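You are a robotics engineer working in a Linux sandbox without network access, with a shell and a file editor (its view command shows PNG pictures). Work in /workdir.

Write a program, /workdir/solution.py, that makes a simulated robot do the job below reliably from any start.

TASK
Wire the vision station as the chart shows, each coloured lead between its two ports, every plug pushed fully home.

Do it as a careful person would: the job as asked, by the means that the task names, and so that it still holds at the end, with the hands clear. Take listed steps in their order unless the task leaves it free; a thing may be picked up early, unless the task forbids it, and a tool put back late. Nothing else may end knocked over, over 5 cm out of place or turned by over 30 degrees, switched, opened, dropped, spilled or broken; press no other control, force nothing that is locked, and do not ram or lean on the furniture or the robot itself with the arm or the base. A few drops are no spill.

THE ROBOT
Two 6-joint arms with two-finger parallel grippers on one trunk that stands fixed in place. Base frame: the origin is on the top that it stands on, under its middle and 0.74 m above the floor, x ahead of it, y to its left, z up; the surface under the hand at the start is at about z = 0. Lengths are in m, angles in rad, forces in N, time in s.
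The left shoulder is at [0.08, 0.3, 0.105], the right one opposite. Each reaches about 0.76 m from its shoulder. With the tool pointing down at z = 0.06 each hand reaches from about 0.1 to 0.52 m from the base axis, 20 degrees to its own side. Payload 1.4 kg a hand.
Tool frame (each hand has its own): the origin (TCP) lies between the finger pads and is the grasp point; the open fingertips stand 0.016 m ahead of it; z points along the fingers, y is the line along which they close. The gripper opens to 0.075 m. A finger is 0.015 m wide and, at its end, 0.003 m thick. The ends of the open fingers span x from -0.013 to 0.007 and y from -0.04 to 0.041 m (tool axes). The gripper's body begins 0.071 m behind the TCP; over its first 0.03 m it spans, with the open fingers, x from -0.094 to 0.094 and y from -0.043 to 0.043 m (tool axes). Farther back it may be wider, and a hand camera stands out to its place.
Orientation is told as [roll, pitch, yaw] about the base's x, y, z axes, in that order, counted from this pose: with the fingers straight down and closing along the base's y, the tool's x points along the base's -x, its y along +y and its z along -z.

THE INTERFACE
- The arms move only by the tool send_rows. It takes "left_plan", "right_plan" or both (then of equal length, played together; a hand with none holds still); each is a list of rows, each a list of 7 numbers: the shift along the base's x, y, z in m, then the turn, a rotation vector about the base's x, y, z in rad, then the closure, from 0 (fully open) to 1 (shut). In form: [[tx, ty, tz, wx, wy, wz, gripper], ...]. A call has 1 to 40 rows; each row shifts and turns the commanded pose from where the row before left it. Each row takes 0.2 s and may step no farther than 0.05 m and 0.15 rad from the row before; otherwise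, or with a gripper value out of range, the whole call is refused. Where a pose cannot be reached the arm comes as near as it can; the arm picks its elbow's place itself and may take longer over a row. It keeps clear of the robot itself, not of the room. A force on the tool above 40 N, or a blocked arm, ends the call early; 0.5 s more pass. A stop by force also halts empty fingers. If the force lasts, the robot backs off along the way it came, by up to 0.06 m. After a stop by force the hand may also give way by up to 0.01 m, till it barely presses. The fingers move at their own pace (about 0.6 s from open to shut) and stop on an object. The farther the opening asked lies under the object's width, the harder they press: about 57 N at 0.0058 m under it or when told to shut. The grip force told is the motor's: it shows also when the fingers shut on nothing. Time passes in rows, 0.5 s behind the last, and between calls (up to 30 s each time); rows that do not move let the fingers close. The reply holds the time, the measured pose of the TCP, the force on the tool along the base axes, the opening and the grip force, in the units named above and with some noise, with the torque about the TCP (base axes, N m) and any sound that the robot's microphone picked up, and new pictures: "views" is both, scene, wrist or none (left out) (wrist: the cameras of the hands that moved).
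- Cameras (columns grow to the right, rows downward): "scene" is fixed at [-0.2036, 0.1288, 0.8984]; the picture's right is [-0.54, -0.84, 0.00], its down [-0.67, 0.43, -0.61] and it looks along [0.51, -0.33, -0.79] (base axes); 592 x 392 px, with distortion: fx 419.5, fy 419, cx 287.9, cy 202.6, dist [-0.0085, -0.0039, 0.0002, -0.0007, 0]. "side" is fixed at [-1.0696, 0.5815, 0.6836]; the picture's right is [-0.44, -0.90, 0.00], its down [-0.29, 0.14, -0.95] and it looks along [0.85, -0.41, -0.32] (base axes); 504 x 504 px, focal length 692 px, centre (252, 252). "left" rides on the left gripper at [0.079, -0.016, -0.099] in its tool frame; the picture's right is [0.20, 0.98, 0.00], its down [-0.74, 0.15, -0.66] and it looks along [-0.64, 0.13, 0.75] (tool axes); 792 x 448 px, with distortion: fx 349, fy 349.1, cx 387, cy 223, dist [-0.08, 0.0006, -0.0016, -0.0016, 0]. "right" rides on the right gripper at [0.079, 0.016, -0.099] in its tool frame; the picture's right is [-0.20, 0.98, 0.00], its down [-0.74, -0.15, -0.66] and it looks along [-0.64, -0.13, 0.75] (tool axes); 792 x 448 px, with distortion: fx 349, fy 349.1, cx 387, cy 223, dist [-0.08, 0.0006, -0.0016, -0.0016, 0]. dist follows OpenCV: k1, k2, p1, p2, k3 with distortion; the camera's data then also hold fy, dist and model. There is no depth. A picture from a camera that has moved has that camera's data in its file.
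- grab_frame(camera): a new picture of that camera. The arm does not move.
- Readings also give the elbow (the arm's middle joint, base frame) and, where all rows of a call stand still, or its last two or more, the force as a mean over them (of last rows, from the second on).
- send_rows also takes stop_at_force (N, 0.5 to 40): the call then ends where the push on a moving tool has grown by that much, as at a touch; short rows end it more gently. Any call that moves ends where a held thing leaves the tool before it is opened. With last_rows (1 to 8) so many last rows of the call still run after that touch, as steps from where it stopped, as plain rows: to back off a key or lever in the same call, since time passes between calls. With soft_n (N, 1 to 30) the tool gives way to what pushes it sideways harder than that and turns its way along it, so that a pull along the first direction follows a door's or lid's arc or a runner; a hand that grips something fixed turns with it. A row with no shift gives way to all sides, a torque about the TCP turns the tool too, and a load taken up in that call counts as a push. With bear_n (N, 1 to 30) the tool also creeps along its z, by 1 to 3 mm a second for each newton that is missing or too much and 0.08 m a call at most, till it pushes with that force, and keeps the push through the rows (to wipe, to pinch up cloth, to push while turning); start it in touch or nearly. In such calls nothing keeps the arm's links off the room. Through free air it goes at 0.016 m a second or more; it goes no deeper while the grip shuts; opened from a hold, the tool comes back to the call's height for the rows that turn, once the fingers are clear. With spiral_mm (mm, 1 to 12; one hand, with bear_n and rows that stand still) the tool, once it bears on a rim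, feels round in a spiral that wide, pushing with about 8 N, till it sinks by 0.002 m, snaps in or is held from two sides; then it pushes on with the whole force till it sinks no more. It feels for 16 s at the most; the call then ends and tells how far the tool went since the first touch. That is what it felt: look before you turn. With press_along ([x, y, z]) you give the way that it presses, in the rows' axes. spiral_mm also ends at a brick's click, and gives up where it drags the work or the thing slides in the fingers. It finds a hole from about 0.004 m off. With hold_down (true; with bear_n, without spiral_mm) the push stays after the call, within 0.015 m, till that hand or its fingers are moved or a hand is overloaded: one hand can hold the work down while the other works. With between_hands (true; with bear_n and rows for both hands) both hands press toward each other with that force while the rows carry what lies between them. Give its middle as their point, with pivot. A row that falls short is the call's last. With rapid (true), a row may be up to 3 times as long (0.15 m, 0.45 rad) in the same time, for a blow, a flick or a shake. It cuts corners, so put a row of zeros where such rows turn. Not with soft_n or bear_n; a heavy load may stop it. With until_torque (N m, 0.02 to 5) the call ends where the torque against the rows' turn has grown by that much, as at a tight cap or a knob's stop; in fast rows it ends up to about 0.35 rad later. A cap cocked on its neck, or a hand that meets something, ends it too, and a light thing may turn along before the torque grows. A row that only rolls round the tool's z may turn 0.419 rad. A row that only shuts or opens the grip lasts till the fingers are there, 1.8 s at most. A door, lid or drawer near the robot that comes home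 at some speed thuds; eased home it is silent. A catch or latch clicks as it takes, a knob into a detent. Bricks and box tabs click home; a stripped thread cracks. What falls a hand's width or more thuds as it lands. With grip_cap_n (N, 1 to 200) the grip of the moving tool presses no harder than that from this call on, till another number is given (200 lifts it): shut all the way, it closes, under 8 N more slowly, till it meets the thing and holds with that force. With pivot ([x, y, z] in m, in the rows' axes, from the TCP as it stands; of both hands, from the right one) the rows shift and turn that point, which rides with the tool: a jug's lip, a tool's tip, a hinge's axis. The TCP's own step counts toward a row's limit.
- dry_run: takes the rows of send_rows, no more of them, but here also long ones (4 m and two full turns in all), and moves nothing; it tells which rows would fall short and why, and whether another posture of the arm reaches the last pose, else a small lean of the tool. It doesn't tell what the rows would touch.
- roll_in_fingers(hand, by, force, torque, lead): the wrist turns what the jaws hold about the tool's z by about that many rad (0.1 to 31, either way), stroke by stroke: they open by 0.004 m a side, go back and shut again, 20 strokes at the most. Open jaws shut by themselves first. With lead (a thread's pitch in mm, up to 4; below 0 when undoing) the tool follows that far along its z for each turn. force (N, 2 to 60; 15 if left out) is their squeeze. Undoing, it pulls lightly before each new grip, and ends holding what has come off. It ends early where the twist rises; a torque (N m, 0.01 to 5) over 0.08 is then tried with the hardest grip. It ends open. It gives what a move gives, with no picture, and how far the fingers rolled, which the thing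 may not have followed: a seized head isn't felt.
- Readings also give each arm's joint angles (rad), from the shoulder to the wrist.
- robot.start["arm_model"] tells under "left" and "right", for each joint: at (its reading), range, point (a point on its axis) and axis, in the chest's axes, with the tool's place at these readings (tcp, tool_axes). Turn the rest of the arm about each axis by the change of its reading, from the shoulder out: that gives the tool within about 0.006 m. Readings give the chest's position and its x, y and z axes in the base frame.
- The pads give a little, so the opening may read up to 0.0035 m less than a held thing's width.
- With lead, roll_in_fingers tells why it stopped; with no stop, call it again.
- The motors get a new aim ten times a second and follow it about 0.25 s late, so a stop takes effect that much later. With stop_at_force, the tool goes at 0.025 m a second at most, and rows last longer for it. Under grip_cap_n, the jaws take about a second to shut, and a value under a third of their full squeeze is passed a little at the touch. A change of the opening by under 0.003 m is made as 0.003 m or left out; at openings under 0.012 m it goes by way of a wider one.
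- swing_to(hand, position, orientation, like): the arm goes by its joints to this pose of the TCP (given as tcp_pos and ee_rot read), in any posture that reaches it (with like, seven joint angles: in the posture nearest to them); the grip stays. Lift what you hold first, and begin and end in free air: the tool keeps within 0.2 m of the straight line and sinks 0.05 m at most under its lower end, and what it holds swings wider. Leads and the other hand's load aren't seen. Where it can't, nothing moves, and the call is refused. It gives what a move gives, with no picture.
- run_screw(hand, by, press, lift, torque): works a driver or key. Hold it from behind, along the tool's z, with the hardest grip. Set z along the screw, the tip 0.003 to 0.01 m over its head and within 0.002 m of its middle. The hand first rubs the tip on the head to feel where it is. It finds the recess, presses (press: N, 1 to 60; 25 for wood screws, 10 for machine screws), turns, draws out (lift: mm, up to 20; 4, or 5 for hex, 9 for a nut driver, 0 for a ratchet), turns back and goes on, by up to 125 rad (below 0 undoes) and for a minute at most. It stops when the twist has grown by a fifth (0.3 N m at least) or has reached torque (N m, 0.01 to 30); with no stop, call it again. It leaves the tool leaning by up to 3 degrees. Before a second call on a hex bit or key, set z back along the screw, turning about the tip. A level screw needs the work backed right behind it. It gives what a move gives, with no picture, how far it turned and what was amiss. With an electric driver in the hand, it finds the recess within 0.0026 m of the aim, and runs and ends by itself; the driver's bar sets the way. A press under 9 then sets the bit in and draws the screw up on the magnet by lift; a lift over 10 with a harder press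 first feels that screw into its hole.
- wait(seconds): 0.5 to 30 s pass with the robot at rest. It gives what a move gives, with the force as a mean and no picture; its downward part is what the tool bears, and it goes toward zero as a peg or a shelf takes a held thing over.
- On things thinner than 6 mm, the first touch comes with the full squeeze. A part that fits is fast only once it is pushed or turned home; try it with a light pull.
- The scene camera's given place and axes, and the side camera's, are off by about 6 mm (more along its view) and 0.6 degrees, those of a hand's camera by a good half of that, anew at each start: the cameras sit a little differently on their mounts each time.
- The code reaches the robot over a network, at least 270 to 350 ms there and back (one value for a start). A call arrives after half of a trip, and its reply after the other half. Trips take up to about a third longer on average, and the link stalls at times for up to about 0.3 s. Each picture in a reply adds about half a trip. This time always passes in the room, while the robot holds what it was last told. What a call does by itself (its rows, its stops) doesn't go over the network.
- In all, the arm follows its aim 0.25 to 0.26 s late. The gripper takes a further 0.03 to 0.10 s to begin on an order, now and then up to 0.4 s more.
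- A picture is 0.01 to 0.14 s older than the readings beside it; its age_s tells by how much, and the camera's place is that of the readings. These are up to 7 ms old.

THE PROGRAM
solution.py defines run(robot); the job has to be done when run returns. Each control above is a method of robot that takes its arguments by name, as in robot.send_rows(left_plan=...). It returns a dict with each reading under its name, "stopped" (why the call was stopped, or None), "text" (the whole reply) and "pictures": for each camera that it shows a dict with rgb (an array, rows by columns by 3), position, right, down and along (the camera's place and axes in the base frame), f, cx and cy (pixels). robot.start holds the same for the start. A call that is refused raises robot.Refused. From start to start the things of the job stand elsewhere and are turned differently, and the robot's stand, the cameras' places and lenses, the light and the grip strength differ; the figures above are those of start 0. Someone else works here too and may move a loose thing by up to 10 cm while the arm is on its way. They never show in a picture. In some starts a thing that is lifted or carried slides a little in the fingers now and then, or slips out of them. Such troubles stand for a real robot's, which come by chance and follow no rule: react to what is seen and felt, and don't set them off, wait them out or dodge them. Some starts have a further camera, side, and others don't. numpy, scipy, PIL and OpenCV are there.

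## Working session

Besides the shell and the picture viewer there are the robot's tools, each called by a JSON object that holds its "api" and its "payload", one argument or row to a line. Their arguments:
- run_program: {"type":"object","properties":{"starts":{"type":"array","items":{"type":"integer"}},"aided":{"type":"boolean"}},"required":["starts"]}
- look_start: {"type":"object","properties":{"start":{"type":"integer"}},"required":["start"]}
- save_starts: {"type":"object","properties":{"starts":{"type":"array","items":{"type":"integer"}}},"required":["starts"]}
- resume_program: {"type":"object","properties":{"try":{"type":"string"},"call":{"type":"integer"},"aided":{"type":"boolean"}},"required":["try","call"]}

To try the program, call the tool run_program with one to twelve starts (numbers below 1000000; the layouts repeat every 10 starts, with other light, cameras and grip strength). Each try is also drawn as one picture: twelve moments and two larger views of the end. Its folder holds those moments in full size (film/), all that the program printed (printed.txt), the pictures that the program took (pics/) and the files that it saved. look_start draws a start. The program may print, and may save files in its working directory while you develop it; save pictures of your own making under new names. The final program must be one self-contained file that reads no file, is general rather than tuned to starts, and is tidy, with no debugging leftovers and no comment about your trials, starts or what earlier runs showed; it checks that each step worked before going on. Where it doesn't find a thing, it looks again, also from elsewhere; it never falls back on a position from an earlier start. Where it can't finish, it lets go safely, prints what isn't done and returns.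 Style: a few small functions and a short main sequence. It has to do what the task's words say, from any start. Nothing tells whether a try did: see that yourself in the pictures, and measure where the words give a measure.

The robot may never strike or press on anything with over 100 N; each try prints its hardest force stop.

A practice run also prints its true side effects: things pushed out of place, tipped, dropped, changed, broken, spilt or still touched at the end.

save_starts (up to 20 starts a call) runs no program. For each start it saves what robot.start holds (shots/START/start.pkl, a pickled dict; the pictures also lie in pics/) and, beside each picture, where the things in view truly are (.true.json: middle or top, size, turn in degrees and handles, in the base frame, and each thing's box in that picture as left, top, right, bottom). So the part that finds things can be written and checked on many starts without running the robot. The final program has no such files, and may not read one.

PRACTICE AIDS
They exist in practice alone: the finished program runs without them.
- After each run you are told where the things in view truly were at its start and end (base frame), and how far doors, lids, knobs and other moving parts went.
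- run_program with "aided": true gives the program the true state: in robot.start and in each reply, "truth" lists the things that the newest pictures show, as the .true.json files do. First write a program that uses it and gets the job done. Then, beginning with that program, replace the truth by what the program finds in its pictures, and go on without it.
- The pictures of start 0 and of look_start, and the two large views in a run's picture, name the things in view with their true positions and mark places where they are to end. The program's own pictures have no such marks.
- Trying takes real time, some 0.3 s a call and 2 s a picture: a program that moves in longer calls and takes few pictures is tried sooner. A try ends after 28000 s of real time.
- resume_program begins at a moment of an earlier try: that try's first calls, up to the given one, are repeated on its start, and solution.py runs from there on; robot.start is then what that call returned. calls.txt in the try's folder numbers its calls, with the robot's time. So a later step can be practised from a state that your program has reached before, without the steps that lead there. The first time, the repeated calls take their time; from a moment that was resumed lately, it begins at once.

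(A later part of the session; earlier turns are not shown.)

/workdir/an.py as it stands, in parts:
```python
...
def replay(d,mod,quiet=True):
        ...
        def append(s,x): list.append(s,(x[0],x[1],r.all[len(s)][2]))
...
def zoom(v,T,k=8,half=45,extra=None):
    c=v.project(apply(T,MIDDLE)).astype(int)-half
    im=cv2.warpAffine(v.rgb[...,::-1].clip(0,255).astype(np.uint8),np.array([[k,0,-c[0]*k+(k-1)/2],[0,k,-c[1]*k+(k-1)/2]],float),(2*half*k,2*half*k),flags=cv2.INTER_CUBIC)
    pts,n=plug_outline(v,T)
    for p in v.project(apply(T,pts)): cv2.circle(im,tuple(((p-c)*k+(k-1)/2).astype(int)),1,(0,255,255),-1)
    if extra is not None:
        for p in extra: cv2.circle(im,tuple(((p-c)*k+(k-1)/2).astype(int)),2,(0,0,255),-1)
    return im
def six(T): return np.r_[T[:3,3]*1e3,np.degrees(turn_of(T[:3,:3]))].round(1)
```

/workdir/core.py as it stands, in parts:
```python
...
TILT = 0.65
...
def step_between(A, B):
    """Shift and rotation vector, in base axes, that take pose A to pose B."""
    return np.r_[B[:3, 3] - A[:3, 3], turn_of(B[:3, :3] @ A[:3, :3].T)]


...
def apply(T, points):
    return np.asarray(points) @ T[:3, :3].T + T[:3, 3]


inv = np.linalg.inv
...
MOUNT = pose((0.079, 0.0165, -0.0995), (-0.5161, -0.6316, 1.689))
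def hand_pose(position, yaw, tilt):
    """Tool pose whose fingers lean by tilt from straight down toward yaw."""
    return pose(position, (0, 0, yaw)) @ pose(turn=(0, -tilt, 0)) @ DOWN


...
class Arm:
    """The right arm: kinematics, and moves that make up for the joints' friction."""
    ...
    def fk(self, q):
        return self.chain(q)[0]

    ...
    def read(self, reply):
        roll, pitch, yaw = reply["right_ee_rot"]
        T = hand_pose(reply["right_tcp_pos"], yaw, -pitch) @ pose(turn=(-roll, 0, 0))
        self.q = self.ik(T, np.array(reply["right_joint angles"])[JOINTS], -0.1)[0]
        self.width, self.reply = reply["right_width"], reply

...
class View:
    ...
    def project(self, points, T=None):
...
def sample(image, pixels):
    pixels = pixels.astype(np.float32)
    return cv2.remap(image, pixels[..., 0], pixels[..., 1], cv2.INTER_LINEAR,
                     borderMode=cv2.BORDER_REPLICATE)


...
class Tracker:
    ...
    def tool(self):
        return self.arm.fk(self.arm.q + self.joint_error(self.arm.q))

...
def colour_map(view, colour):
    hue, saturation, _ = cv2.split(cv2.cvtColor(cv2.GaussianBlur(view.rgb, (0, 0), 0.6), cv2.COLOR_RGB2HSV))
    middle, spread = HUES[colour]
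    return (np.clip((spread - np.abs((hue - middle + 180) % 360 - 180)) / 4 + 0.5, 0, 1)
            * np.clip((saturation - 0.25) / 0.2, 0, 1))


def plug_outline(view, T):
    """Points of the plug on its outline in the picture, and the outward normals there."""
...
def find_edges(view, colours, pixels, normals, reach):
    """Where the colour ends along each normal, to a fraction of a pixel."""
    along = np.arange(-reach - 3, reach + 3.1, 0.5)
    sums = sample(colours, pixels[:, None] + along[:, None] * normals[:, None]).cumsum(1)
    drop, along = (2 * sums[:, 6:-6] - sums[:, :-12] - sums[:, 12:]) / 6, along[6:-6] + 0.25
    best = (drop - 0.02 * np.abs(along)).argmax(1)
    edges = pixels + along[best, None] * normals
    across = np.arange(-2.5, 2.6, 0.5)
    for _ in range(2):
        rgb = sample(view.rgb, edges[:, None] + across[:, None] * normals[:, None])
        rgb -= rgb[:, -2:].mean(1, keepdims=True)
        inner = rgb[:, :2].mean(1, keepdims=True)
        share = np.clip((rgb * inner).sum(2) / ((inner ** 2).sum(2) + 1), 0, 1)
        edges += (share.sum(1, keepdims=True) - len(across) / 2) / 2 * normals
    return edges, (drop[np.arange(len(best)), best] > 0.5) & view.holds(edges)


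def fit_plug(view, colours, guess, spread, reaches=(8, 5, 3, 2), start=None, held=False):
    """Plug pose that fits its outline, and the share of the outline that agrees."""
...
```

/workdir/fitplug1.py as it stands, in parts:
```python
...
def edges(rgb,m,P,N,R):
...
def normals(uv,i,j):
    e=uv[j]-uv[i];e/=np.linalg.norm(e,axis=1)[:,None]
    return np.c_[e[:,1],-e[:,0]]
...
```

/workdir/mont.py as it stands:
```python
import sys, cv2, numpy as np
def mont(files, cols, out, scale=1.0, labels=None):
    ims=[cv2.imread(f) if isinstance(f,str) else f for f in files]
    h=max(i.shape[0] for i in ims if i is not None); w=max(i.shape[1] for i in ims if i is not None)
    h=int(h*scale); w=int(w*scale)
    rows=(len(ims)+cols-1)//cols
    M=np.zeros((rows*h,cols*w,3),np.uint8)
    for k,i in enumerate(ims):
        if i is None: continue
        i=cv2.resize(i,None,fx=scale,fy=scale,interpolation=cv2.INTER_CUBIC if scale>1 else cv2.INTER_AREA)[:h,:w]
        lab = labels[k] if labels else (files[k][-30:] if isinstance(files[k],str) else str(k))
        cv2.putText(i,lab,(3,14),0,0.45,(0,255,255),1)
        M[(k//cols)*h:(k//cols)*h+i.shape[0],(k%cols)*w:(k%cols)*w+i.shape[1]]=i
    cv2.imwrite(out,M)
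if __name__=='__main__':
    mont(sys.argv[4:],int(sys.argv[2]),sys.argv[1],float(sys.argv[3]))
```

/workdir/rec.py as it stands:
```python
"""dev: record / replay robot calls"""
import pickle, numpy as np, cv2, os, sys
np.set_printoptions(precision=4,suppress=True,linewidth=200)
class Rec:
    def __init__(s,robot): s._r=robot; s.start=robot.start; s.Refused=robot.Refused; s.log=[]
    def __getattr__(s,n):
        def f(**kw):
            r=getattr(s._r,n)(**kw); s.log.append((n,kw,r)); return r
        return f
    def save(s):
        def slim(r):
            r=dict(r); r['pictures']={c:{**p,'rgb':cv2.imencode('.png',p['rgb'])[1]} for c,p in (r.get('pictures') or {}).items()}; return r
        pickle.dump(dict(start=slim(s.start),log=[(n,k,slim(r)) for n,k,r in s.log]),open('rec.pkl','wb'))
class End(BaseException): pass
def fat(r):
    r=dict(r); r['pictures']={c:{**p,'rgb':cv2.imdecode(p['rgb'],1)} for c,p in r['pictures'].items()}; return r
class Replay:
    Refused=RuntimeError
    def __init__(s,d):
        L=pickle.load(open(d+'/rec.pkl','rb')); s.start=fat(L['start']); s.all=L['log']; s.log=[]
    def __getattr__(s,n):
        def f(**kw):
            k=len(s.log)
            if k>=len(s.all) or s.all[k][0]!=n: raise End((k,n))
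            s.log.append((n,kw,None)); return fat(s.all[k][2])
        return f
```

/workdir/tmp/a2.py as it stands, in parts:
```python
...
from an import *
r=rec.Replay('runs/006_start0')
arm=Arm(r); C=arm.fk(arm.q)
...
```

View /workdir/tmp/m.png

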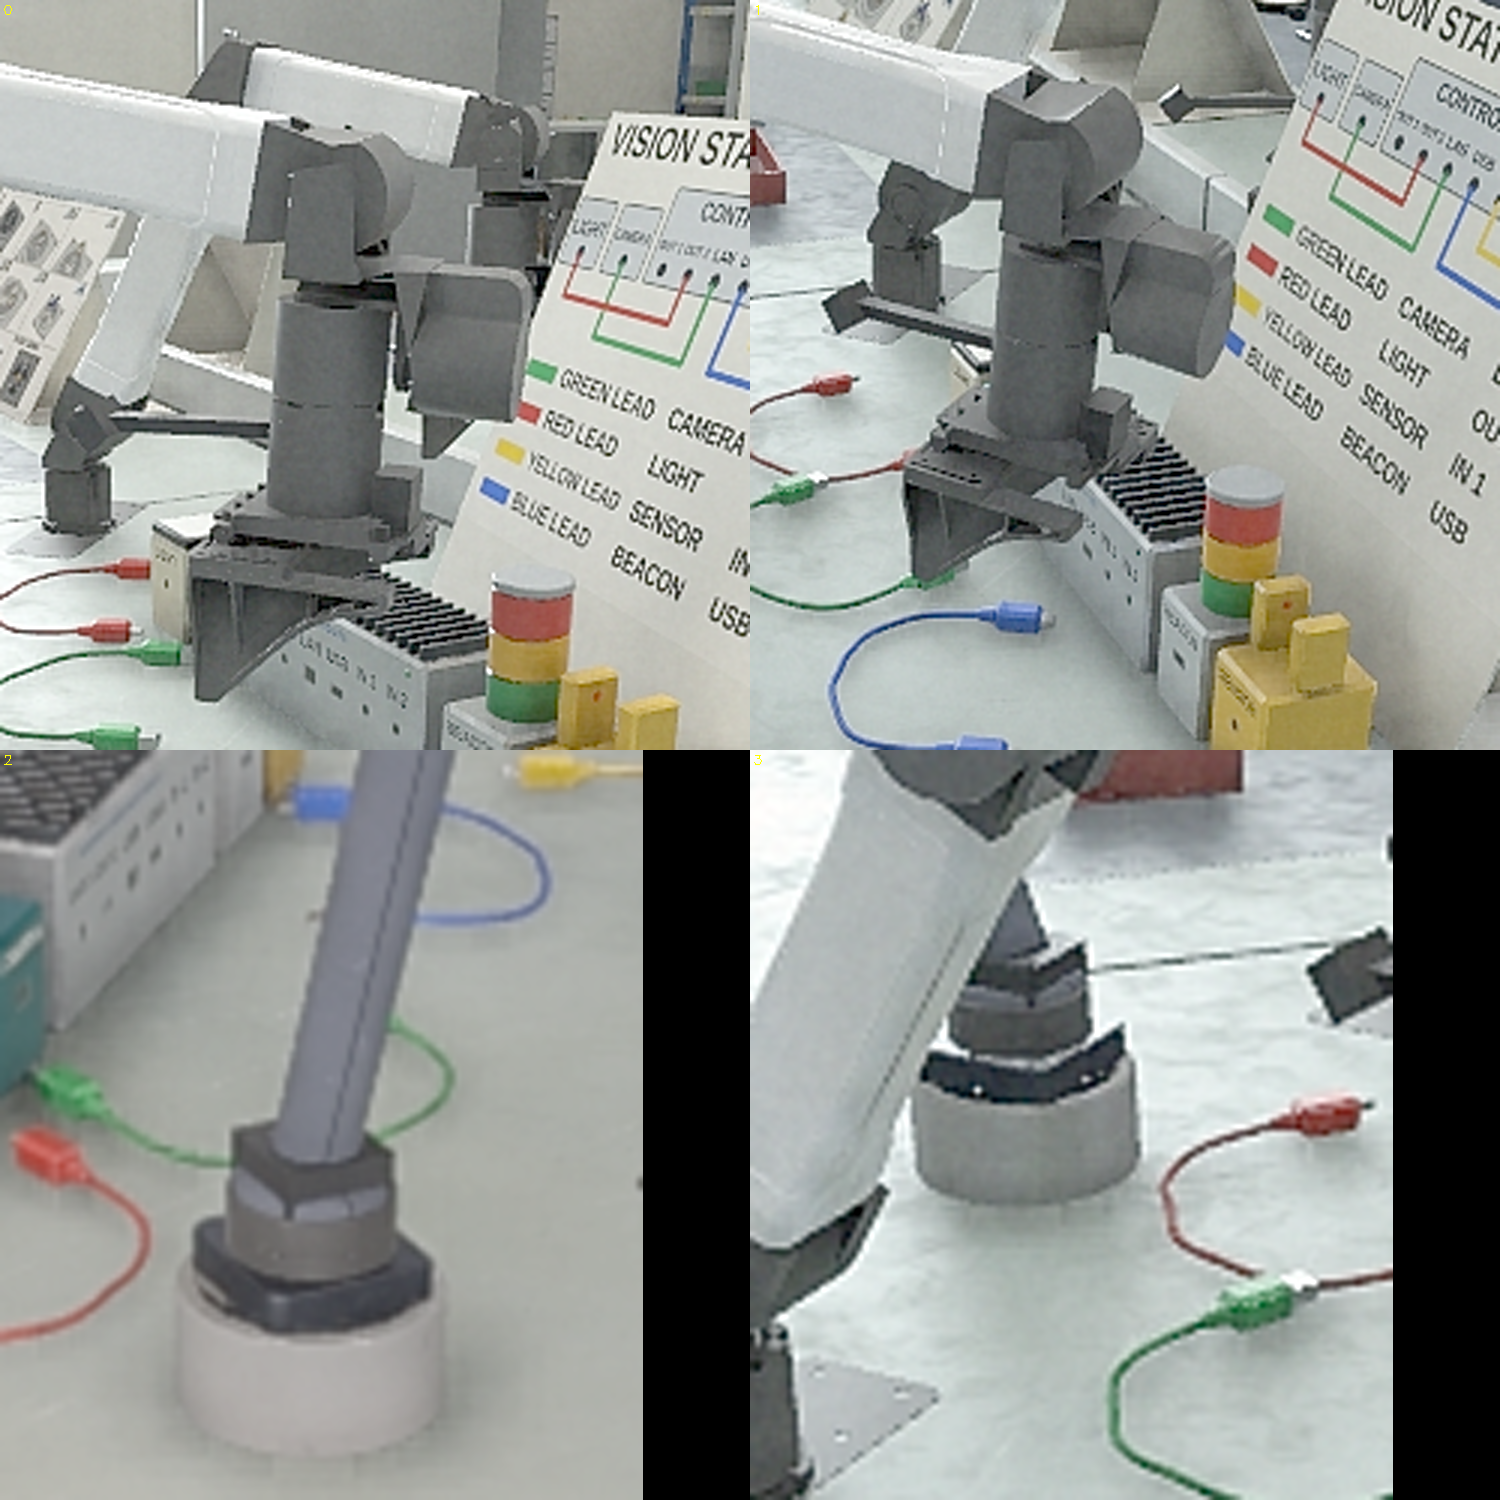

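{"api": "run_program", "payload": {
  "starts": [4],
  "aided": true
}}

```text
start 4: the program ran to its end; ended at 36 s after 30 calls; force stops 0; side effects: station chart is still touched; picture: runs/008_start4/film.png
truly, at the start (base frame, m): green lead middle [0.16, -0.081, 0.005]; green plug middle [0.265, -0.115, 0.008], turned -61.0 degrees; green plug middle [0.189, 0.026, 0.008], turned -62.0 degrees; red lead middle [0.016, 0.11, 0.004]; red plug middle [0.124, 0.125, 0.008], turned -35.0 degrees; red plug middle [-0.007, 0.217, 0.008], turned -35.0 degrees; yellow lead middle [0.43, -0.411, 0.004]; yellow plug middle [0.445, -0.303, 0.008], turned -55.0 degrees; yellow plug middle [0.538, -0.433, 0.008], turned -55.0 degrees; blue lead middle [0.224, -0.148, 0.004]; blue plug middle [0.248, -0.042, 0.008], turned -60.0 degrees; blue plug middle [0.329, -0.18, 0.008], turned -60.0 degrees; wiring chart middle [0.514, 0.083, 0.191], turned -39.0 degrees; leaflet middle [0.75, 0.354, 0.133], turned 135.0 degrees
truly, at the end (base frame, m): green lead middle [0.16, -0.081, 0.005]; green plug middle [0.265, -0.115, 0.008], turned -61.0 degrees; green plug middle [0.189, 0.026, 0.008], turned -62.0 degrees; red lead middle [0.016, 0.11, 0.004]; red plug middle [0.124, 0.125, 0.008], turned -35.0 degrees; red plug middle [-0.007, 0.217, 0.008], turned -35.0 degrees; yellow lead middle [0.43, -0.411, 0.004]; yellow plug middle [0.445, -0.303, 0.008], turned -55.0 degrees; yellow plug middle [0.538, -0.433, 0.008], turned -55.0 degrees; blue lead middle [0.224, -0.148, 0.004]; blue plug middle [0.248, -0.042, 0.008], turned -60.0 degrees; blue plug middle [0.329, -0.18, 0.008], turned -60.0 degrees; wiring chart middle [0.487, 0.052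, 0.201], turned -31.0 degrees
ST [ 0.335  -0.0652 -0.7929] [-0.2816 -0.1929  0.    ]
0.65 -0.02 right hand would fall short: row 1, 2 (row 1: the arm would meet the robot's body; short by 0.016 m and 0.0 rad; no clear posture reaches the last pose from here; it does with the tool turned by [-0.244, 0.035, -0.105] rad about the base axes)
0.65 -0.03 right hand would fall short: row 1, 2 (row 1: the arm would meet the robot's body; short by 0.016 m and 0.0 rad; no clear posture reaches the last pose from here; it does with the tool turned by [-0.175, 0.192, 0.017] rad about the base axes)
0.65 -0.04 right hand would fall short: row 1, 2 (row 1: the arm would meet the robot's body; short by 0.016 m and 0.0 rad; no clear posture reaches the last pose from here; it does with the tool turned by [-0.175, 0.192, 0.017] rad about the base axes)
0.65 -0.05 right hand would fall short: row 1, 2 (row 1: the arm would meet the robot's body; short by 0.016 m and 0.0 rad; no clear posture reaches the last pose from here; it does with the tool turned by [-0.175, 0.192, 0.017] rad about the base axes)
0.65 -0.06 right hand would fall short: row 1, 2 (row 1: the arm would meet the robot's body; short by 0.016 m and 0.0 rad; no clear posture reaches the last pose from here; it does with the tool turned by [-0.017, 0.227, 0.122] rad about the base axes)
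0.65 -0.08 right hand would fall short: row 1, 2 (row 1: the arm would meet the robot's body; short by 0.016 m and 0.0 rad; no clear posture reaches the last pose from here; it does with the tool turned by [-0.017, 0.227, 0.122] rad about the base axes)
0.4 -0.02 every row is in reach
0.4 -0.03 every row is in reach
0.4 -0.04 every row is in reach
0.4 -0.05 every row is in reach
0.4 -0.06 right hand would fall short: row 2 (row 2: the arm would meet the robot's body; short by 0.009 m and 0.0 rad; no clear posture reaches the last pose from here; it does with the tool turned by [-0.262, 0.017, -0.07] rad about the base axes)
0.4 -0.08 right hand would fall short: row 2 (row 2: the arm would meet the robot's body; short by 0.029 m and 0.0 rad; no clear posture reaches the last pose from here; it does with the tool turned by [-0.175, 0.192, 0.017] rad about the base axes)
dict_keys(['stopped', 'text', 'right hand would fall short', 'truth', 'pictures'])
```

```bash
cd /workdir
cat > exp5.py <<'EOF'
from core import *
import re,pickle
def run(robot):
    arm=Arm(robot); out=[]
    def probe(A,d,tag):
        C=arm.fk(arm.command); mid=hand_pose((0.25,-0.1,0.12),0.8,0.4)
        rows=[[*map(float,step_between(C,mid)),0.75],[*map(float,step_between(mid,A)),0.75]]+[[*map(float,d),0,0,0,0.75]]*38
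        r=robot.dry_run(right_plan=rows); t=r['text']
        m=re.search(r'row (\d+): ([^;]*); short by ([\d.]+)',t)
        if m:
            k=int(m[1]); T=A.copy(); T[:3,3]+=np.array(d)*(k-2); c=apply(T,MOUNT[:3,3])
            print(tag,k,m[2][:30],m[3],'cam',c.round(3),'r',np.hypot(*c[:2]).round(3),'tcp',T[:3,3].round(3)); out.append((tag,k,m[2],T))
        else: print(tag,t[:60])
    for tilt in (0.1,0.4,0.7):
        for z in (0.04,0.06,0.08,0.1,0.12,0.15,0.19):
            for az in (45,0):
                u=np.array([np.cos(np.radians(az)),np.sin(np.radians(az)),0])
                A=hand_pose((0,0,0),np.radians(45),tilt); A[:3,3]=u*0.11+(0,0,z)-apply(A,MOUNT[:3,3])
                probe(A,-u*0.002,(tilt,z,az))
    for tilt in (-0.3,0.1,0.4,0.7):
        for yaw in (45,75):
            for y in (0.06,0.12,0.17,0.22):
                probe(hand_pose((0.24,y,0.02),np.radians(yaw),tilt),(-0.006,0,0),(tilt,yaw,y))
    pickle.dump(out,open('probe.pkl','wb'))
EOF
```

```text
(no output)
```

{"api": "run_program", "payload": {
  "starts": [4],
  "aided": true
}}

```text
start 4: the program ran to its end; ended at 24 s after 74 calls; force stops 0; side effects: none; picture: runs/009_start4/film.png
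truly, at the start (base frame, m): green lead middle [0.16, -0.081, 0.005]; green plug middle [0.265, -0.115, 0.008], turned -61.0 degrees; green plug middle [0.189, 0.026, 0.008], turned -62.0 degrees; red lead middle [0.016, 0.11, 0.004]; red plug middle [0.124, 0.125, 0.008], turned -35.0 degrees; red plug middle [-0.007, 0.217, 0.008], turned -35.0 degrees; yellow lead middle [0.43, -0.411, 0.004]; yellow plug middle [0.445, -0.303, 0.008], turned -55.0 degrees; yellow plug middle [0.538, -0.433, 0.008], turned -55.0 degrees; blue lead middle [0.224, -0.148, 0.004]; blue plug middle [0.248, -0.042, 0.008], turned -60.0 degrees; blue plug middle [0.329, -0.18, 0.008], turned -60.0 degrees; wiring chart middle [0.514, 0.083, 0.191], turned -39.0 degrees; leaflet middle [0.75, 0.354, 0.133], turned 135.0 degrees
truly, at the end (base frame, m): green lead middle [0.16, -0.081, 0.005]; green plug middle [0.265, -0.115, 0.008], turned -61.0 degrees; green plug middle [0.189, 0.026, 0.008], turned -62.0 degrees; red lead middle [0.016, 0.11, 0.004]; red plug middle [0.124, 0.125, 0.008], turned -35.0 degrees; red plug middle [-0.007, 0.217, 0.008], turned -35.0 degrees; yellow lead middle [0.43, -0.411, 0.004]; yellow plug middle [0.445, -0.303, 0.008], turned -55.0 degrees; yellow plug middle [0.538, -0.433, 0.008], turned -55.0 degrees; blue lead middle [0.224, -0.148, 0.004]; blue plug middle [0.248, -0.042, 0.008], turned -60.0 degrees; blue plug middle [0.329, -0.18, 0.008], turned -60.0 degrees; wiring chart middle [0.514, 0.083, 0.191], turned -39.0 degrees; leaflet middle [0.75, 0.354, 0.133], turned 135.0 degrees
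04 0.069 0.111] r 0.069 tcp [0.078 0.12  0.02 ]
(0.1, 45, 0.17) 2 joint 4 at its end (1 is at th 0.01 cam [0.166 0.119 0.111] r 0.204 tcp [0.24 0.17 0.02]
(0.1, 45, 0.22) 2 joint 4 at its end (1 is at th 0.057 cam [0.166 0.169 0.111] r 0.237 tcp [0.24 0.22 0.02]
(0.1, 75, 0.06) 34 the arm would meet the robot's 0.007 cam [ 0.009 -0.021  0.111] r 0.023 tcp [0.048 0.06  0.02 ]
(0.1, 75, 0.12) 35 the arm would meet the robot's 0.007 cam [0.003 0.039 0.111] r 0.039 tcp [0.042 0.12  0.02 ]
(0.1, 75, 0.17) 2 joint 4 at its end (1 is at th 0.011 cam [0.201 0.089 0.111] r 0.22 tcp [0.24 0.17 0.02]
(0.1, 75, 0.22) 2 joint 4 at its end (1 is at th 0.059 cam [0.201 0.139 0.111] r 0.244 tcp [0.24 0.22 0.02]
(0.4, 45, 0.06) 18 the arm would meet the robot's 0.004 cam [ 0.053 -0.007  0.081] r 0.054 tcp [0.144 0.06  0.02 ]
(0.4, 45, 0.12) 24 the arm would meet the robot's 0.007 cam [0.017 0.053 0.081] r 0.056 tcp [0.108 0.12  0.02 ]
(0.4, 45, 0.17) 19 the arm would meet the robot's 0.007 cam [0.047 0.103 0.081] r 0.113 tcp [0.138 0.17  0.02 ]
(0.4, 45, 0.22) 9 the arm would meet the other a 0.004 cam [0.107 0.153 0.081] r 0.187 tcp [0.198 0.22  0.02 ]
(0.4, 75, 0.06) 34 the arm would meet the robot's 0.008 cam [ 0.003 -0.043  0.081] r 0.044 tcp [0.048 0.06  0.02 ]
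(0.4, 75, 0.12) 27 the arm would meet the robot's 0.009 cam [0.045 0.017 0.081] r 0.048 tcp [0.09 0.12 0.02]
(0.4, 75, 0.17) 19 the arm would meet the robot's 0.004 cam [0.093 0.067 0.081] r 0.115 tcp [0.138 0.17  0.02 ]
(0.4, 75, 0.22) 11 the arm would meet the other a 0.004 cam [0.141 0.117 0.081] r 0.183 tcp [0.186 0.22  0.02 ]
(0.7, 45, 0.06) 14 the arm would meet the robot's 0.009 cam [ 0.068 -0.016  0.045] r 0.07 tcp [0.168 0.06  0.02 ]
(0.7, 45, 0.12) 16 the arm would meet the robot's 0.007 cam [0.056 0.044 0.045] r 0.071 tcp [0.156 0.12  0.02 ]
(0.7, 45, 0.17) 19 the arm would meet the robot's 0.007 cam [0.038 0.094 0.045] r 0.101 tcp [0.138 0.17  0.02 ]
(0.7, 45, 0.22) 13 the arm would meet the robot's 0.003 cam [0.074 0.144 0.045] r 0.162 tcp [0.174 0.22  0.02 ]
(0.7, 75, 0.06) 27 the arm would meet the robot's 0.004 cam [ 0.042 -0.056  0.045] r 0.07 tcp [0.09 0.06 0.02]
(0.7, 75, 0.12) 23 the arm would meet the robot's 0.008 cam [0.066 0.004 0.045] r 0.066 tcp [0.114 0.12  0.02 ]
(0.7, 75, 0.17) 21 the arm would meet the robot's 0.007 cam [0.078 0.054 0.045] r 0.095 tcp [0.126 0.17  0.02 ]
(0.7, 75, 0.22) 14 the arm would meet the other a 0.006 cam [0.12  0.104 0.045] r 0.159 tcp [0.168 0.22  0.02 ]
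```

```bash
cd /workdir && cat runs/009_start4/printed.txt | cut -c1-250
```

```text
(0.1, 0.04, 45) 20 the arm would meet the robot's 0.004 cam [0.052 0.052 0.04 ] r 0.074 tcp [ 0.127  0.103 -0.051]
(0.1, 0.04, 0) 22 the arm would meet the robot's 0.005 cam [0.07 0.   0.04] r 0.07 tcp [ 0.144  0.051 -0.051]
(0.1, 0.06, 45) 30 the arm would meet the robot's 0.003 cam [0.038 0.038 0.06 ] r 0.054 tcp [ 0.112  0.089 -0.031]
(0.1, 0.06, 0) 30 the arm would meet the robot's 0.003 cam [0.054 0.    0.06 ] r 0.054 tcp [ 0.128  0.051 -0.031]
(0.1, 0.08, 45) 30 the arm would meet the robot's 0.003 cam [0.038 0.038 0.08 ] r 0.054 tcp [ 0.112  0.089 -0.011]
(0.1, 0.08, 0) 31 the arm would meet the robot's 0.005 cam [0.052 0.    0.08 ] r 0.052 tcp [ 0.126  0.051 -0.011]
(0.1, 0.1, 45) 36 the arm would meet the robot's 0.005 cam [0.03 0.03 0.1 ] r 0.042 tcp [0.104 0.081 0.009]
(0.1, 0.1, 0) 39 the arm would meet the robot's 0.003 cam [0.036 0.    0.1  ] r 0.036 tcp [0.11  0.051 0.009]
(0.1, 0.12, 45) every row is in reach
(0.1, 0.12, 0) every row is in reach
(0.1, 0.15, 45) every row is in reach
(0.1, 0.15, 0) every row is in reach
(0.1, 0.19, 45) every row is in reach
(0.1, 0.19, 0) every row is in reach
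(0.4, 0.04, 45) 19 the arm would meet the robot's 0.003 cam [0.054 0.054 0.04 ] r 0.076 tcp [ 0.144  0.121 -0.021]
(0.4, 0.04, 0) 19 the arm would meet the robot's 0.003 cam [0.076 0.    0.04 ] r 0.076 tcp [ 0.167  0.067 -0.021]
(0.4, 0.06, 45) 30 the arm would meet the robot's 0.004 cam [0.038 0.038 0.06 ] r 0.054 tcp [ 0.129  0.105 -0.001]
(0.4, 0.06, 0) 30 the arm would meet the robot's 0.005 cam [0.054 0.    0.06 ] r 0.054 tcp [ 0.145  0.067 -0.001]
(0.4, 0.08, 45) 30 the arm would meet the robot's 0.004 cam [0.038 0.038 0.08 ] r 0.054 tcp [0.129 0.105 0.019]
(0.4, 0.08, 0) 30 the arm would meet the robot's 0.005 cam [0.054 0.    0.08 ] r 0.054 tcp [0.145 0.067 0.019]
(0.4, 0.1, 45) 32 the arm would meet the robot's 0.005 cam [0.035 0.035 0.1  ] r 0.05 tcp [0.126 0.103 0.039]
(0.4, 0.1, 0) 37 the arm would meet the robot's 0.004 cam [0.04 0.   0.1 ] r 0.04 tcp [0.131 0.067 0.039]
(0.4, 0.12, 45) 40 the arm would meet the robot's 0.004 cam [0.024 0.024 0.12 ] r 0.034 tcp [0.115 0.091 0.059]
(0.4, 0.12, 0) every row is in reach
(0.4, 0.15, 45) every row is in reach
(0.4, 0.15, 0) every row is in reach
(0.4, 0.19, 45) every row is in reach
(0.4, 0.19, 0) every row is in reach
(0.7, 0.04, 45) 20 the arm would meet the robot's 0.004 cam [0.052 0.052 0.04 ] r 0.074 tcp [0.152 0.129 0.015]
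(0.7, 0.04, 0) 19 the arm would meet the robot's 0.004 cam [0.076 0.    0.04 ] r 0.076 tcp [0.176 0.076 0.015]
(0.7, 0.06, 45) 29 the arm would meet the robot's 0.004 cam [0.04 0.04 0.06] r 0.056 tcp [0.139 0.116 0.035]
(0.7, 0.06, 0) 29 the arm would meet the robot's 0.003 cam [0.056 0.    0.06 ] r 0.056 tcp [0.156 0.076 0.035]
(0.7, 0.08, 45) 30 the arm would meet the robot's 0.003 cam [0.038 0.038 0.08 ] r 0.054 tcp [0.138 0.115 0.055]
(0.7, 0.08, 0) 29 the arm would meet the robot's 0.003 cam [0.056 0.    0.08 ] r 0.056 tcp [0.156 0.076 0.055]
(0.7, 0.1, 45) 31 the arm would meet the robot's 0.004 cam [0.037 0.037 0.1  ] r 0.052 tcp [0.136 0.113 0.075]
(0.7, 0.1, 0) 35 the arm would meet the robot's 0.005 cam [0.044 0.    0.1  ] r 0.044 tcp [0.144 0.076 0.075]
(0.7, 0.12, 45) 39 the arm would meet the robot's 0.003 cam [0.025 0.025 0.12 ] r 0.036 tcp [0.125 0.102 0.095]
(0.7, 0.12, 0) 40 the arm would meet the robot's 0.004 cam [0.034 0.    0.12 ] r 0.034 tcp [0.134 0.076 0.095]
(0.7, 0.15, 45) every row is in reach
(0.7, 0.15, 0) every row is in reach
(0.7, 0.19, 45) every row is in reach
(0.7, 0.19, 0) every row is in reach
(-0.3, 45, 0.06) 2 joint 4 at its end (1 is at th 0.016 cam [0.196 0.039 0.138] r 0.2 tcp [0.24 0.06 0.02]
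(-0.3, 45, 0.12) 2 joint 4 at its end (1 is at th 0.053 cam [0.196 0.099 0.138] r 0.219 tcp [0.24 0.12 0.02]
(-0.3, 45, 0.17) 2 joint 4 at its end (1 is at th 0.089 cam [0.196 0.149 0.138] r 0.246 tcp [0.24 0.17 0.02]
(-0.3, 45, 0.22) 2 joint 4 at its end (1 is at th 0.128 cam [0.196 0.199 0.138] r 0.279 tcp [0.24 0.22 0.02]
(-0.3, 75, 0.06) 2 joint 4 at its end (1 is at th 0.017 cam [0.212 0.02  0.138] r 0.213 tcp [0.24 0.06 0.02]
(-0.3, 75, 0.12) 2 joint 4 at its end (1 is at th 0.056 cam [0.212 0.08  0.138] r 0.227 tcp [0.24 0.12 0.02]
(-0.3, 75, 0.17) 2 joint 4 at its end (1 is at th 0.092 cam [0.212 0.13  0.138] r 0.249 tcp [0.24 0.17 0.02]
(-0.3, 75, 0.22) 2 joint 4 at its end (1 is at th 0.131 cam [0.212 0.18  0.138] r 0.278 tcp [0.24 0.22 0.02]
(0.1, 45, 0.06) 25 the arm would meet the robot's 0.006 cam [0.028 0.009 0.111] r 0.029 tcp [0.102 0.06  0.02 ]
(0.1, 45, 0.12) 29 the arm would meet the robot's 0.008 cam [0.004 0.069 0.111] r 0.069 tcp [0.078 0.12  0.02 ]
(0.1, 45, 0.17) 2 joint 4 at its end (1 is at th 0.01 cam [0.166 0.119 0.111] r 0.204 tcp [0.24 0.17 0.02]
(0.1, 45, 0.22) 2 joint 4 at its end (1 is at th 0.057 cam [0.166 0.169 0.111] r 0.237 tcp [0.24 0.22 0.02]
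(0.1, 75, 0.06) 34 the arm would meet the robot's 0.007 cam [ 0.009 -0.021  0.111] r 0.023 tcp [0.048 0.06  0.02 ]
(0.1, 75, 0.12) 35 the arm would meet the robot's 0.007 cam [0.003 0.039 0.111] r 0.039 tcp [0.042 0.12  0.02 ]
(0.1, 75, 0.17) 2 joint 4 at its end (1 is at th 0.011 cam [0.201 0.089 0.111] r 0.22 tcp [0.24 0.17 0.02]
(0.1, 75, 0.22) 2 joint 4 at its end (1 is at th 0.059 cam [0.201 0.139 0.111] r 0.244 tcp [0.24 0.22 0.02]
(0.4, 45, 0.06) 18 the arm would meet the robot's 0.004 cam [ 0.053 -0.007  0.081] r 0.054 tcp [0.144 0.06  0.02 ]
(0.4, 45, 0.12) 24 the arm would meet the robot's 0.007 cam [0.017 0.053 0.081] r 0.056 tcp [0.108 0.12  0.02 ]
(0.4, 45, 0.17) 19 the arm would meet the robot's 0.007 cam [0.047 0.103 0.081] r 0.113 tcp [0.138 0.17  0.02 ]
(0.4, 45, 0.22) 9 the arm would meet the other a 0.004 cam [0.107 0.153 0.081] r 0.187 tcp [0.198 0.22  0.02 ]
(0.4, 75, 0.06) 34 the arm would meet the robot's 0.008 cam [ 0.003 -0.043  0.081] r 0.044 tcp [0.048 0.06  0.02 ]
(0.4, 75, 0.12) 27 the arm would meet the robot's 0.009 cam [0.045 0.017 0.081] r 0.048 tcp [0.09 0.12 0.02]
(0.4, 75, 0.17) 19 the arm would meet the robot's 0.004 cam [0.093 0.067 0.081] r 0.115 tcp [0.138 0.17  0.02 ]
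(0.4, 75, 0.22) 11 the arm would meet the other a 0.004 cam [0.141 0.117 0.081] r 0.183 tcp [0.186 0.22  0.02 ]
(0.7, 45, 0.06) 14 the arm would meet the robot's 0.009 cam [ 0.068 -0.016  0.045] r 0.07 tcp [0.168 0.06  0.02 ]
(0.7, 45, 0.12) 16 the arm would meet the robot's 0.007 cam [0.056 0.044 0.045] r 0.071 tcp [0.156 0.12  0.02 ]
(0.7, 45, 0.17) 19 the arm would meet the robot's 0.007 cam [0.038 0.094 0.045] r 0.101 tcp [0.138 0.17  0.02 ]
(0.7, 45, 0.22) 13 the arm would meet the robot's 0.003 cam [0.074 0.144 0.045] r 0.162 tcp [0.174 0.22  0.02 ]
(0.7, 75, 0.06) 27 the arm would meet the robot's 0.004 cam [ 0.042 -0.056  0.045] r 0.07 tcp [0.09 0.06 0.02]
(0.7, 75, 0.12) 23 the arm would meet the robot's 0.008 cam [0.066 0.004 0.045] r 0.066 tcp [0.114 0.12  0.02 ]
(0.7, 75, 0.17) 21 the arm would meet the robot's 0.007 cam [0.078 0.054 0.045] r 0.095 tcp [0.126 0.17  0.02 ]
(0.7, 75, 0.22) 14 the arm would meet the other a 0.006 cam [0.12  0.104 0.045] r 0.159 tcp [0.168 0.22  0.02 ]
```

```bash
cd /workdir
cat > tmp/a5.py <<'EOF'
import sys; sys.path.insert(0,'/workdir')
from an import *
r=rec.Replay('runs/006_start0')
arm=Arm(r); M=None
for k,(n,kw,rep) in enumerate(r.all[:60]):
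    if n=='send_rows': arm.read(rep)
    else:
        p=rep['pictures']['right']; C=np.eye(4); C[:3,:3]=np.array([p['right'],p['down'],p['along']]).T; C[:3,3]=p['position']
        if k<2: print(rep.keys(),p.keys(),p['position'],p['right'])
        print(k,(step_between(arm.fk(arm.q),C@inv(MOUNT))*1e3).round(1))
EOF
python3 tmp/a5.py
cat > tmp/a1.py <<'EOF'
import sys; sys.path.insert(0,'/workdir')
from an import *
V=replay('runs/006_start0','exp3')
G=hand_pose((-0.02,0,0.010),0,TILT); ims=[]
for v in V:
  if v.n in (25,30,35,37,42,62):
    g=v.tool@inv(G); cm=colour_map(v,'blue')
    T,q=fit_plug(v,cm,g,(0.003,0.001,0.003,0.012,0.14,0.012),held=True)
    p,n=plug_outline(v,T); e,f=find_edges(v,cm,v.project(apply(T,p)),n,2)
    print(v.n,q.round(2),six(inv(g)@T))
    ims.append(zoom(v,T,6,extra=e[f]))
mont(ims,3,'tmp/m.png')
EOF
python3 tmp/a1.py
```

```text
dict_keys(['stopped', 'text', 'taken', 'truth', 'pictures']) dict_keys(['position', 'right', 'down', 'along', 'f', 'cx', 'cy', 'fy', 'dist', 'model', 'age_s', 'rgb']) [ 0.1892 -0.3019  0.2317] [0.2021 0.979  0.0229]
1 [ 0.   0.2 -0.   0.7  0.5  0.3]
3 [-0.3  0.2  0.2  2.2  1.5  0.2]
5 [-0.2 -0.2 -0.1 -0.7  1.9 -0.2]
7 [ 0.1  0.1  0.2  1.4  0.5 -1.1]
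9 [ 0.2 -0.1 -0.2  1.4  2.1  0.4]
11 [-0.   0.2 -0.1  1.   2.8  0.7]
13 [ 0.2 -0.3 -0.   0.9  2.2 -1. ]
15 [-0.1  0.4 -0.1  1.   0.4 -0.7]
18 [-0.1  0.2  0.2  2.4  0.8 -0.4]
24 [ 0.   0.2 -0.1  2.2  1.5 -0. ]
29 [-0.1  0.4 -0.1  2.8  1.   1.3]
34 [-0.1 -0.1 -0.1  1.7  0.3 -0.4]
36 [ 0.1 -0.2  0.2  1.7  0.3 -1.6]
41 [-0.1  0.2  0.3  1.   1.4 -1. ]
43 [ 0.2 -0.2 -0.   2.1  1.7  0.6]
45 [ 0.1 -0.   0.1  0.7  0.1 -0.9]
47 [ 0.   0.1 -0.   1.   1.7 -0.7]
49 [-0.2  0.1  0.2  1.7  1.2 -0.7]
51 [-0.2 -0.   0.1  0.9  1.9 -0.1]
53 [ 0.  -0.  -0.   2.6  1.1 -0.6]
55 [ 0.   0.1  0.   2.2  1.3 -0.3]
57 [-0.   0.1  0.5  1.7  0.2 -0.5]
59 [-0.1  0.2  0.1  1.   1.1 -2.4]
25 0.75 [-0.7  1.1 -0.   1.7 -1.6  1. ]
30 0.83 [-0.6  1.   0.   1.8 -1.8  0.8]
35 0.82 [-1.7  1.5  1.3  1.1 -3.3  1.4]
37 0.8 [-0.4  0.8 -0.1  1.6 -1.6  0.4]
42 0.93 [-0.7  0.8 -0.2  1.  -0.9  0.2]
62 0.95 [-0.6  0.6 -0.1  0.2 -1.1 -0.1]
```

View /workdir/tmp/m.png

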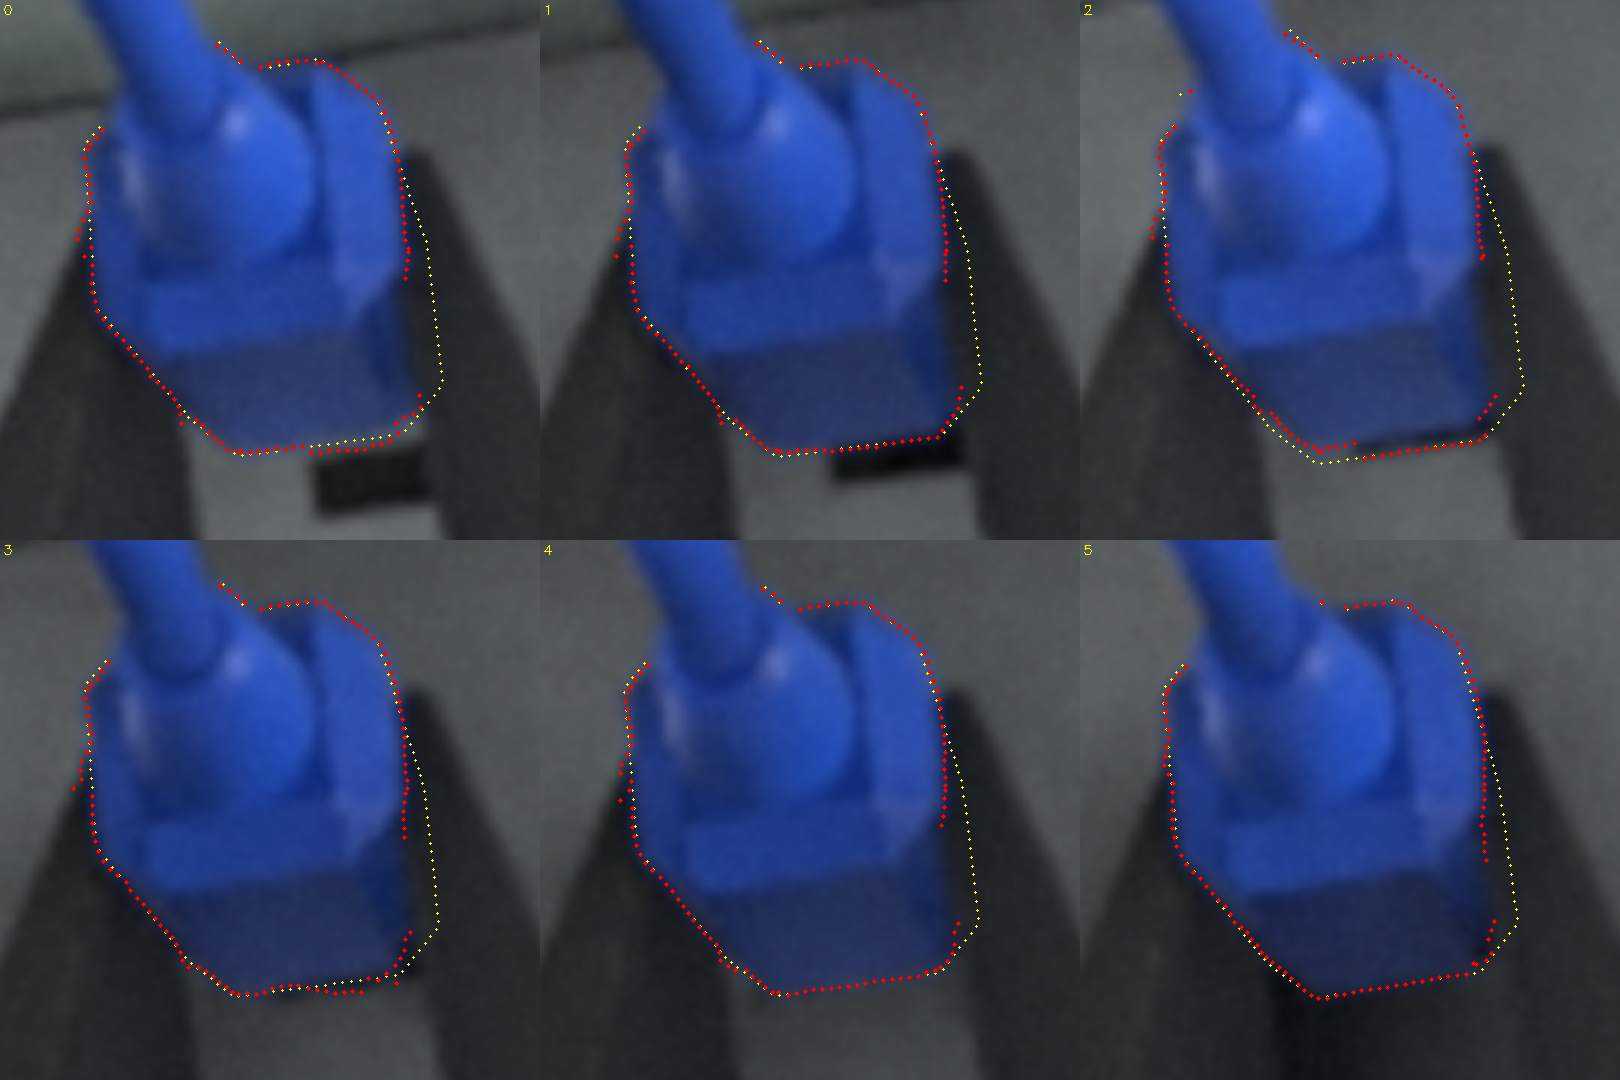

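```bash
cd /workdir && python3 - <<'EOF'
s=open('core.py').read()
s=s.replace('''    for _ in range(2):
        rgb = sample(view.rgb, edges[:, None] + across[:, None] * normals[:, None])
        rgb -= rgb[:, -2:].mean(1, keepdims=True)''','''    for _ in range(3):
        rgb = sample(view.rgb, edges[:, None] + across[:, None] * normals[:, None])
        rgb -= 0.8 * rgb.mean(2, keepdims=True)
        rgb -= rgb[:, -2:].mean(1, keepdims=True)''')
open('core.py','w').write(s)
EOF
python3 tmp/a1.py
cat > tmp/a6.py <<'EOF'
import sys; sys.path.insert(0,'/workdir')
from an import *
B=[(-0.266,-0.206,0,0.07,0.085), (-0.19,-0.13,0,0.07,0.075), (-0.18,-0.14,0.012,0.055,0.125),(-0.11,0.11,0,0.07,0.1), (0.13,0.19,0,0.07,0.075), (0.138,0.182,0.012,0.058,0.155),(0.206,0.266,0,0.07,0.075), (0.21,0.262,0.02,0.05,0.12), (-0.285,0.285,0.015,0.055,0.008)]
V=replay('runs/007_start8','exp4'); ims=[]
for v in [V[i] for i in (2,3,4,6,7,9)]:
    im=np.ascontiguousarray(v.rgb[...,::-1].astype(np.uint8))
    for x0,x1,y0,y1,z1 in B:
        c=np.array(list(itertools.product((x0,x1),(y0,y1),(0,z1))))
        for i,j in itertools.combinations(range(8),2):
            if bin(i^j).count('1')==1:
                p=v.project(apply(v.station,np.linspace(c[i],c[j],8)))
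                cv2.polylines(im,[(p*16).astype(np.int32)],False,(255,0,255),1,cv2.LINE_AA,4)
    ims.append(im)
mont(ims,2,'tmp/m.png')
EOF
python3 tmp/a6.py
```

```text
25 1.0 [ 0.2  0.9 -0.4  0.9 -1.6  0.9]
30 0.97 [-0.1  0.9 -0.1  1.5 -1.9  0.8]
35 1.0 [-0.1  0.9 -0.2  1.2 -1.6  0.7]
```

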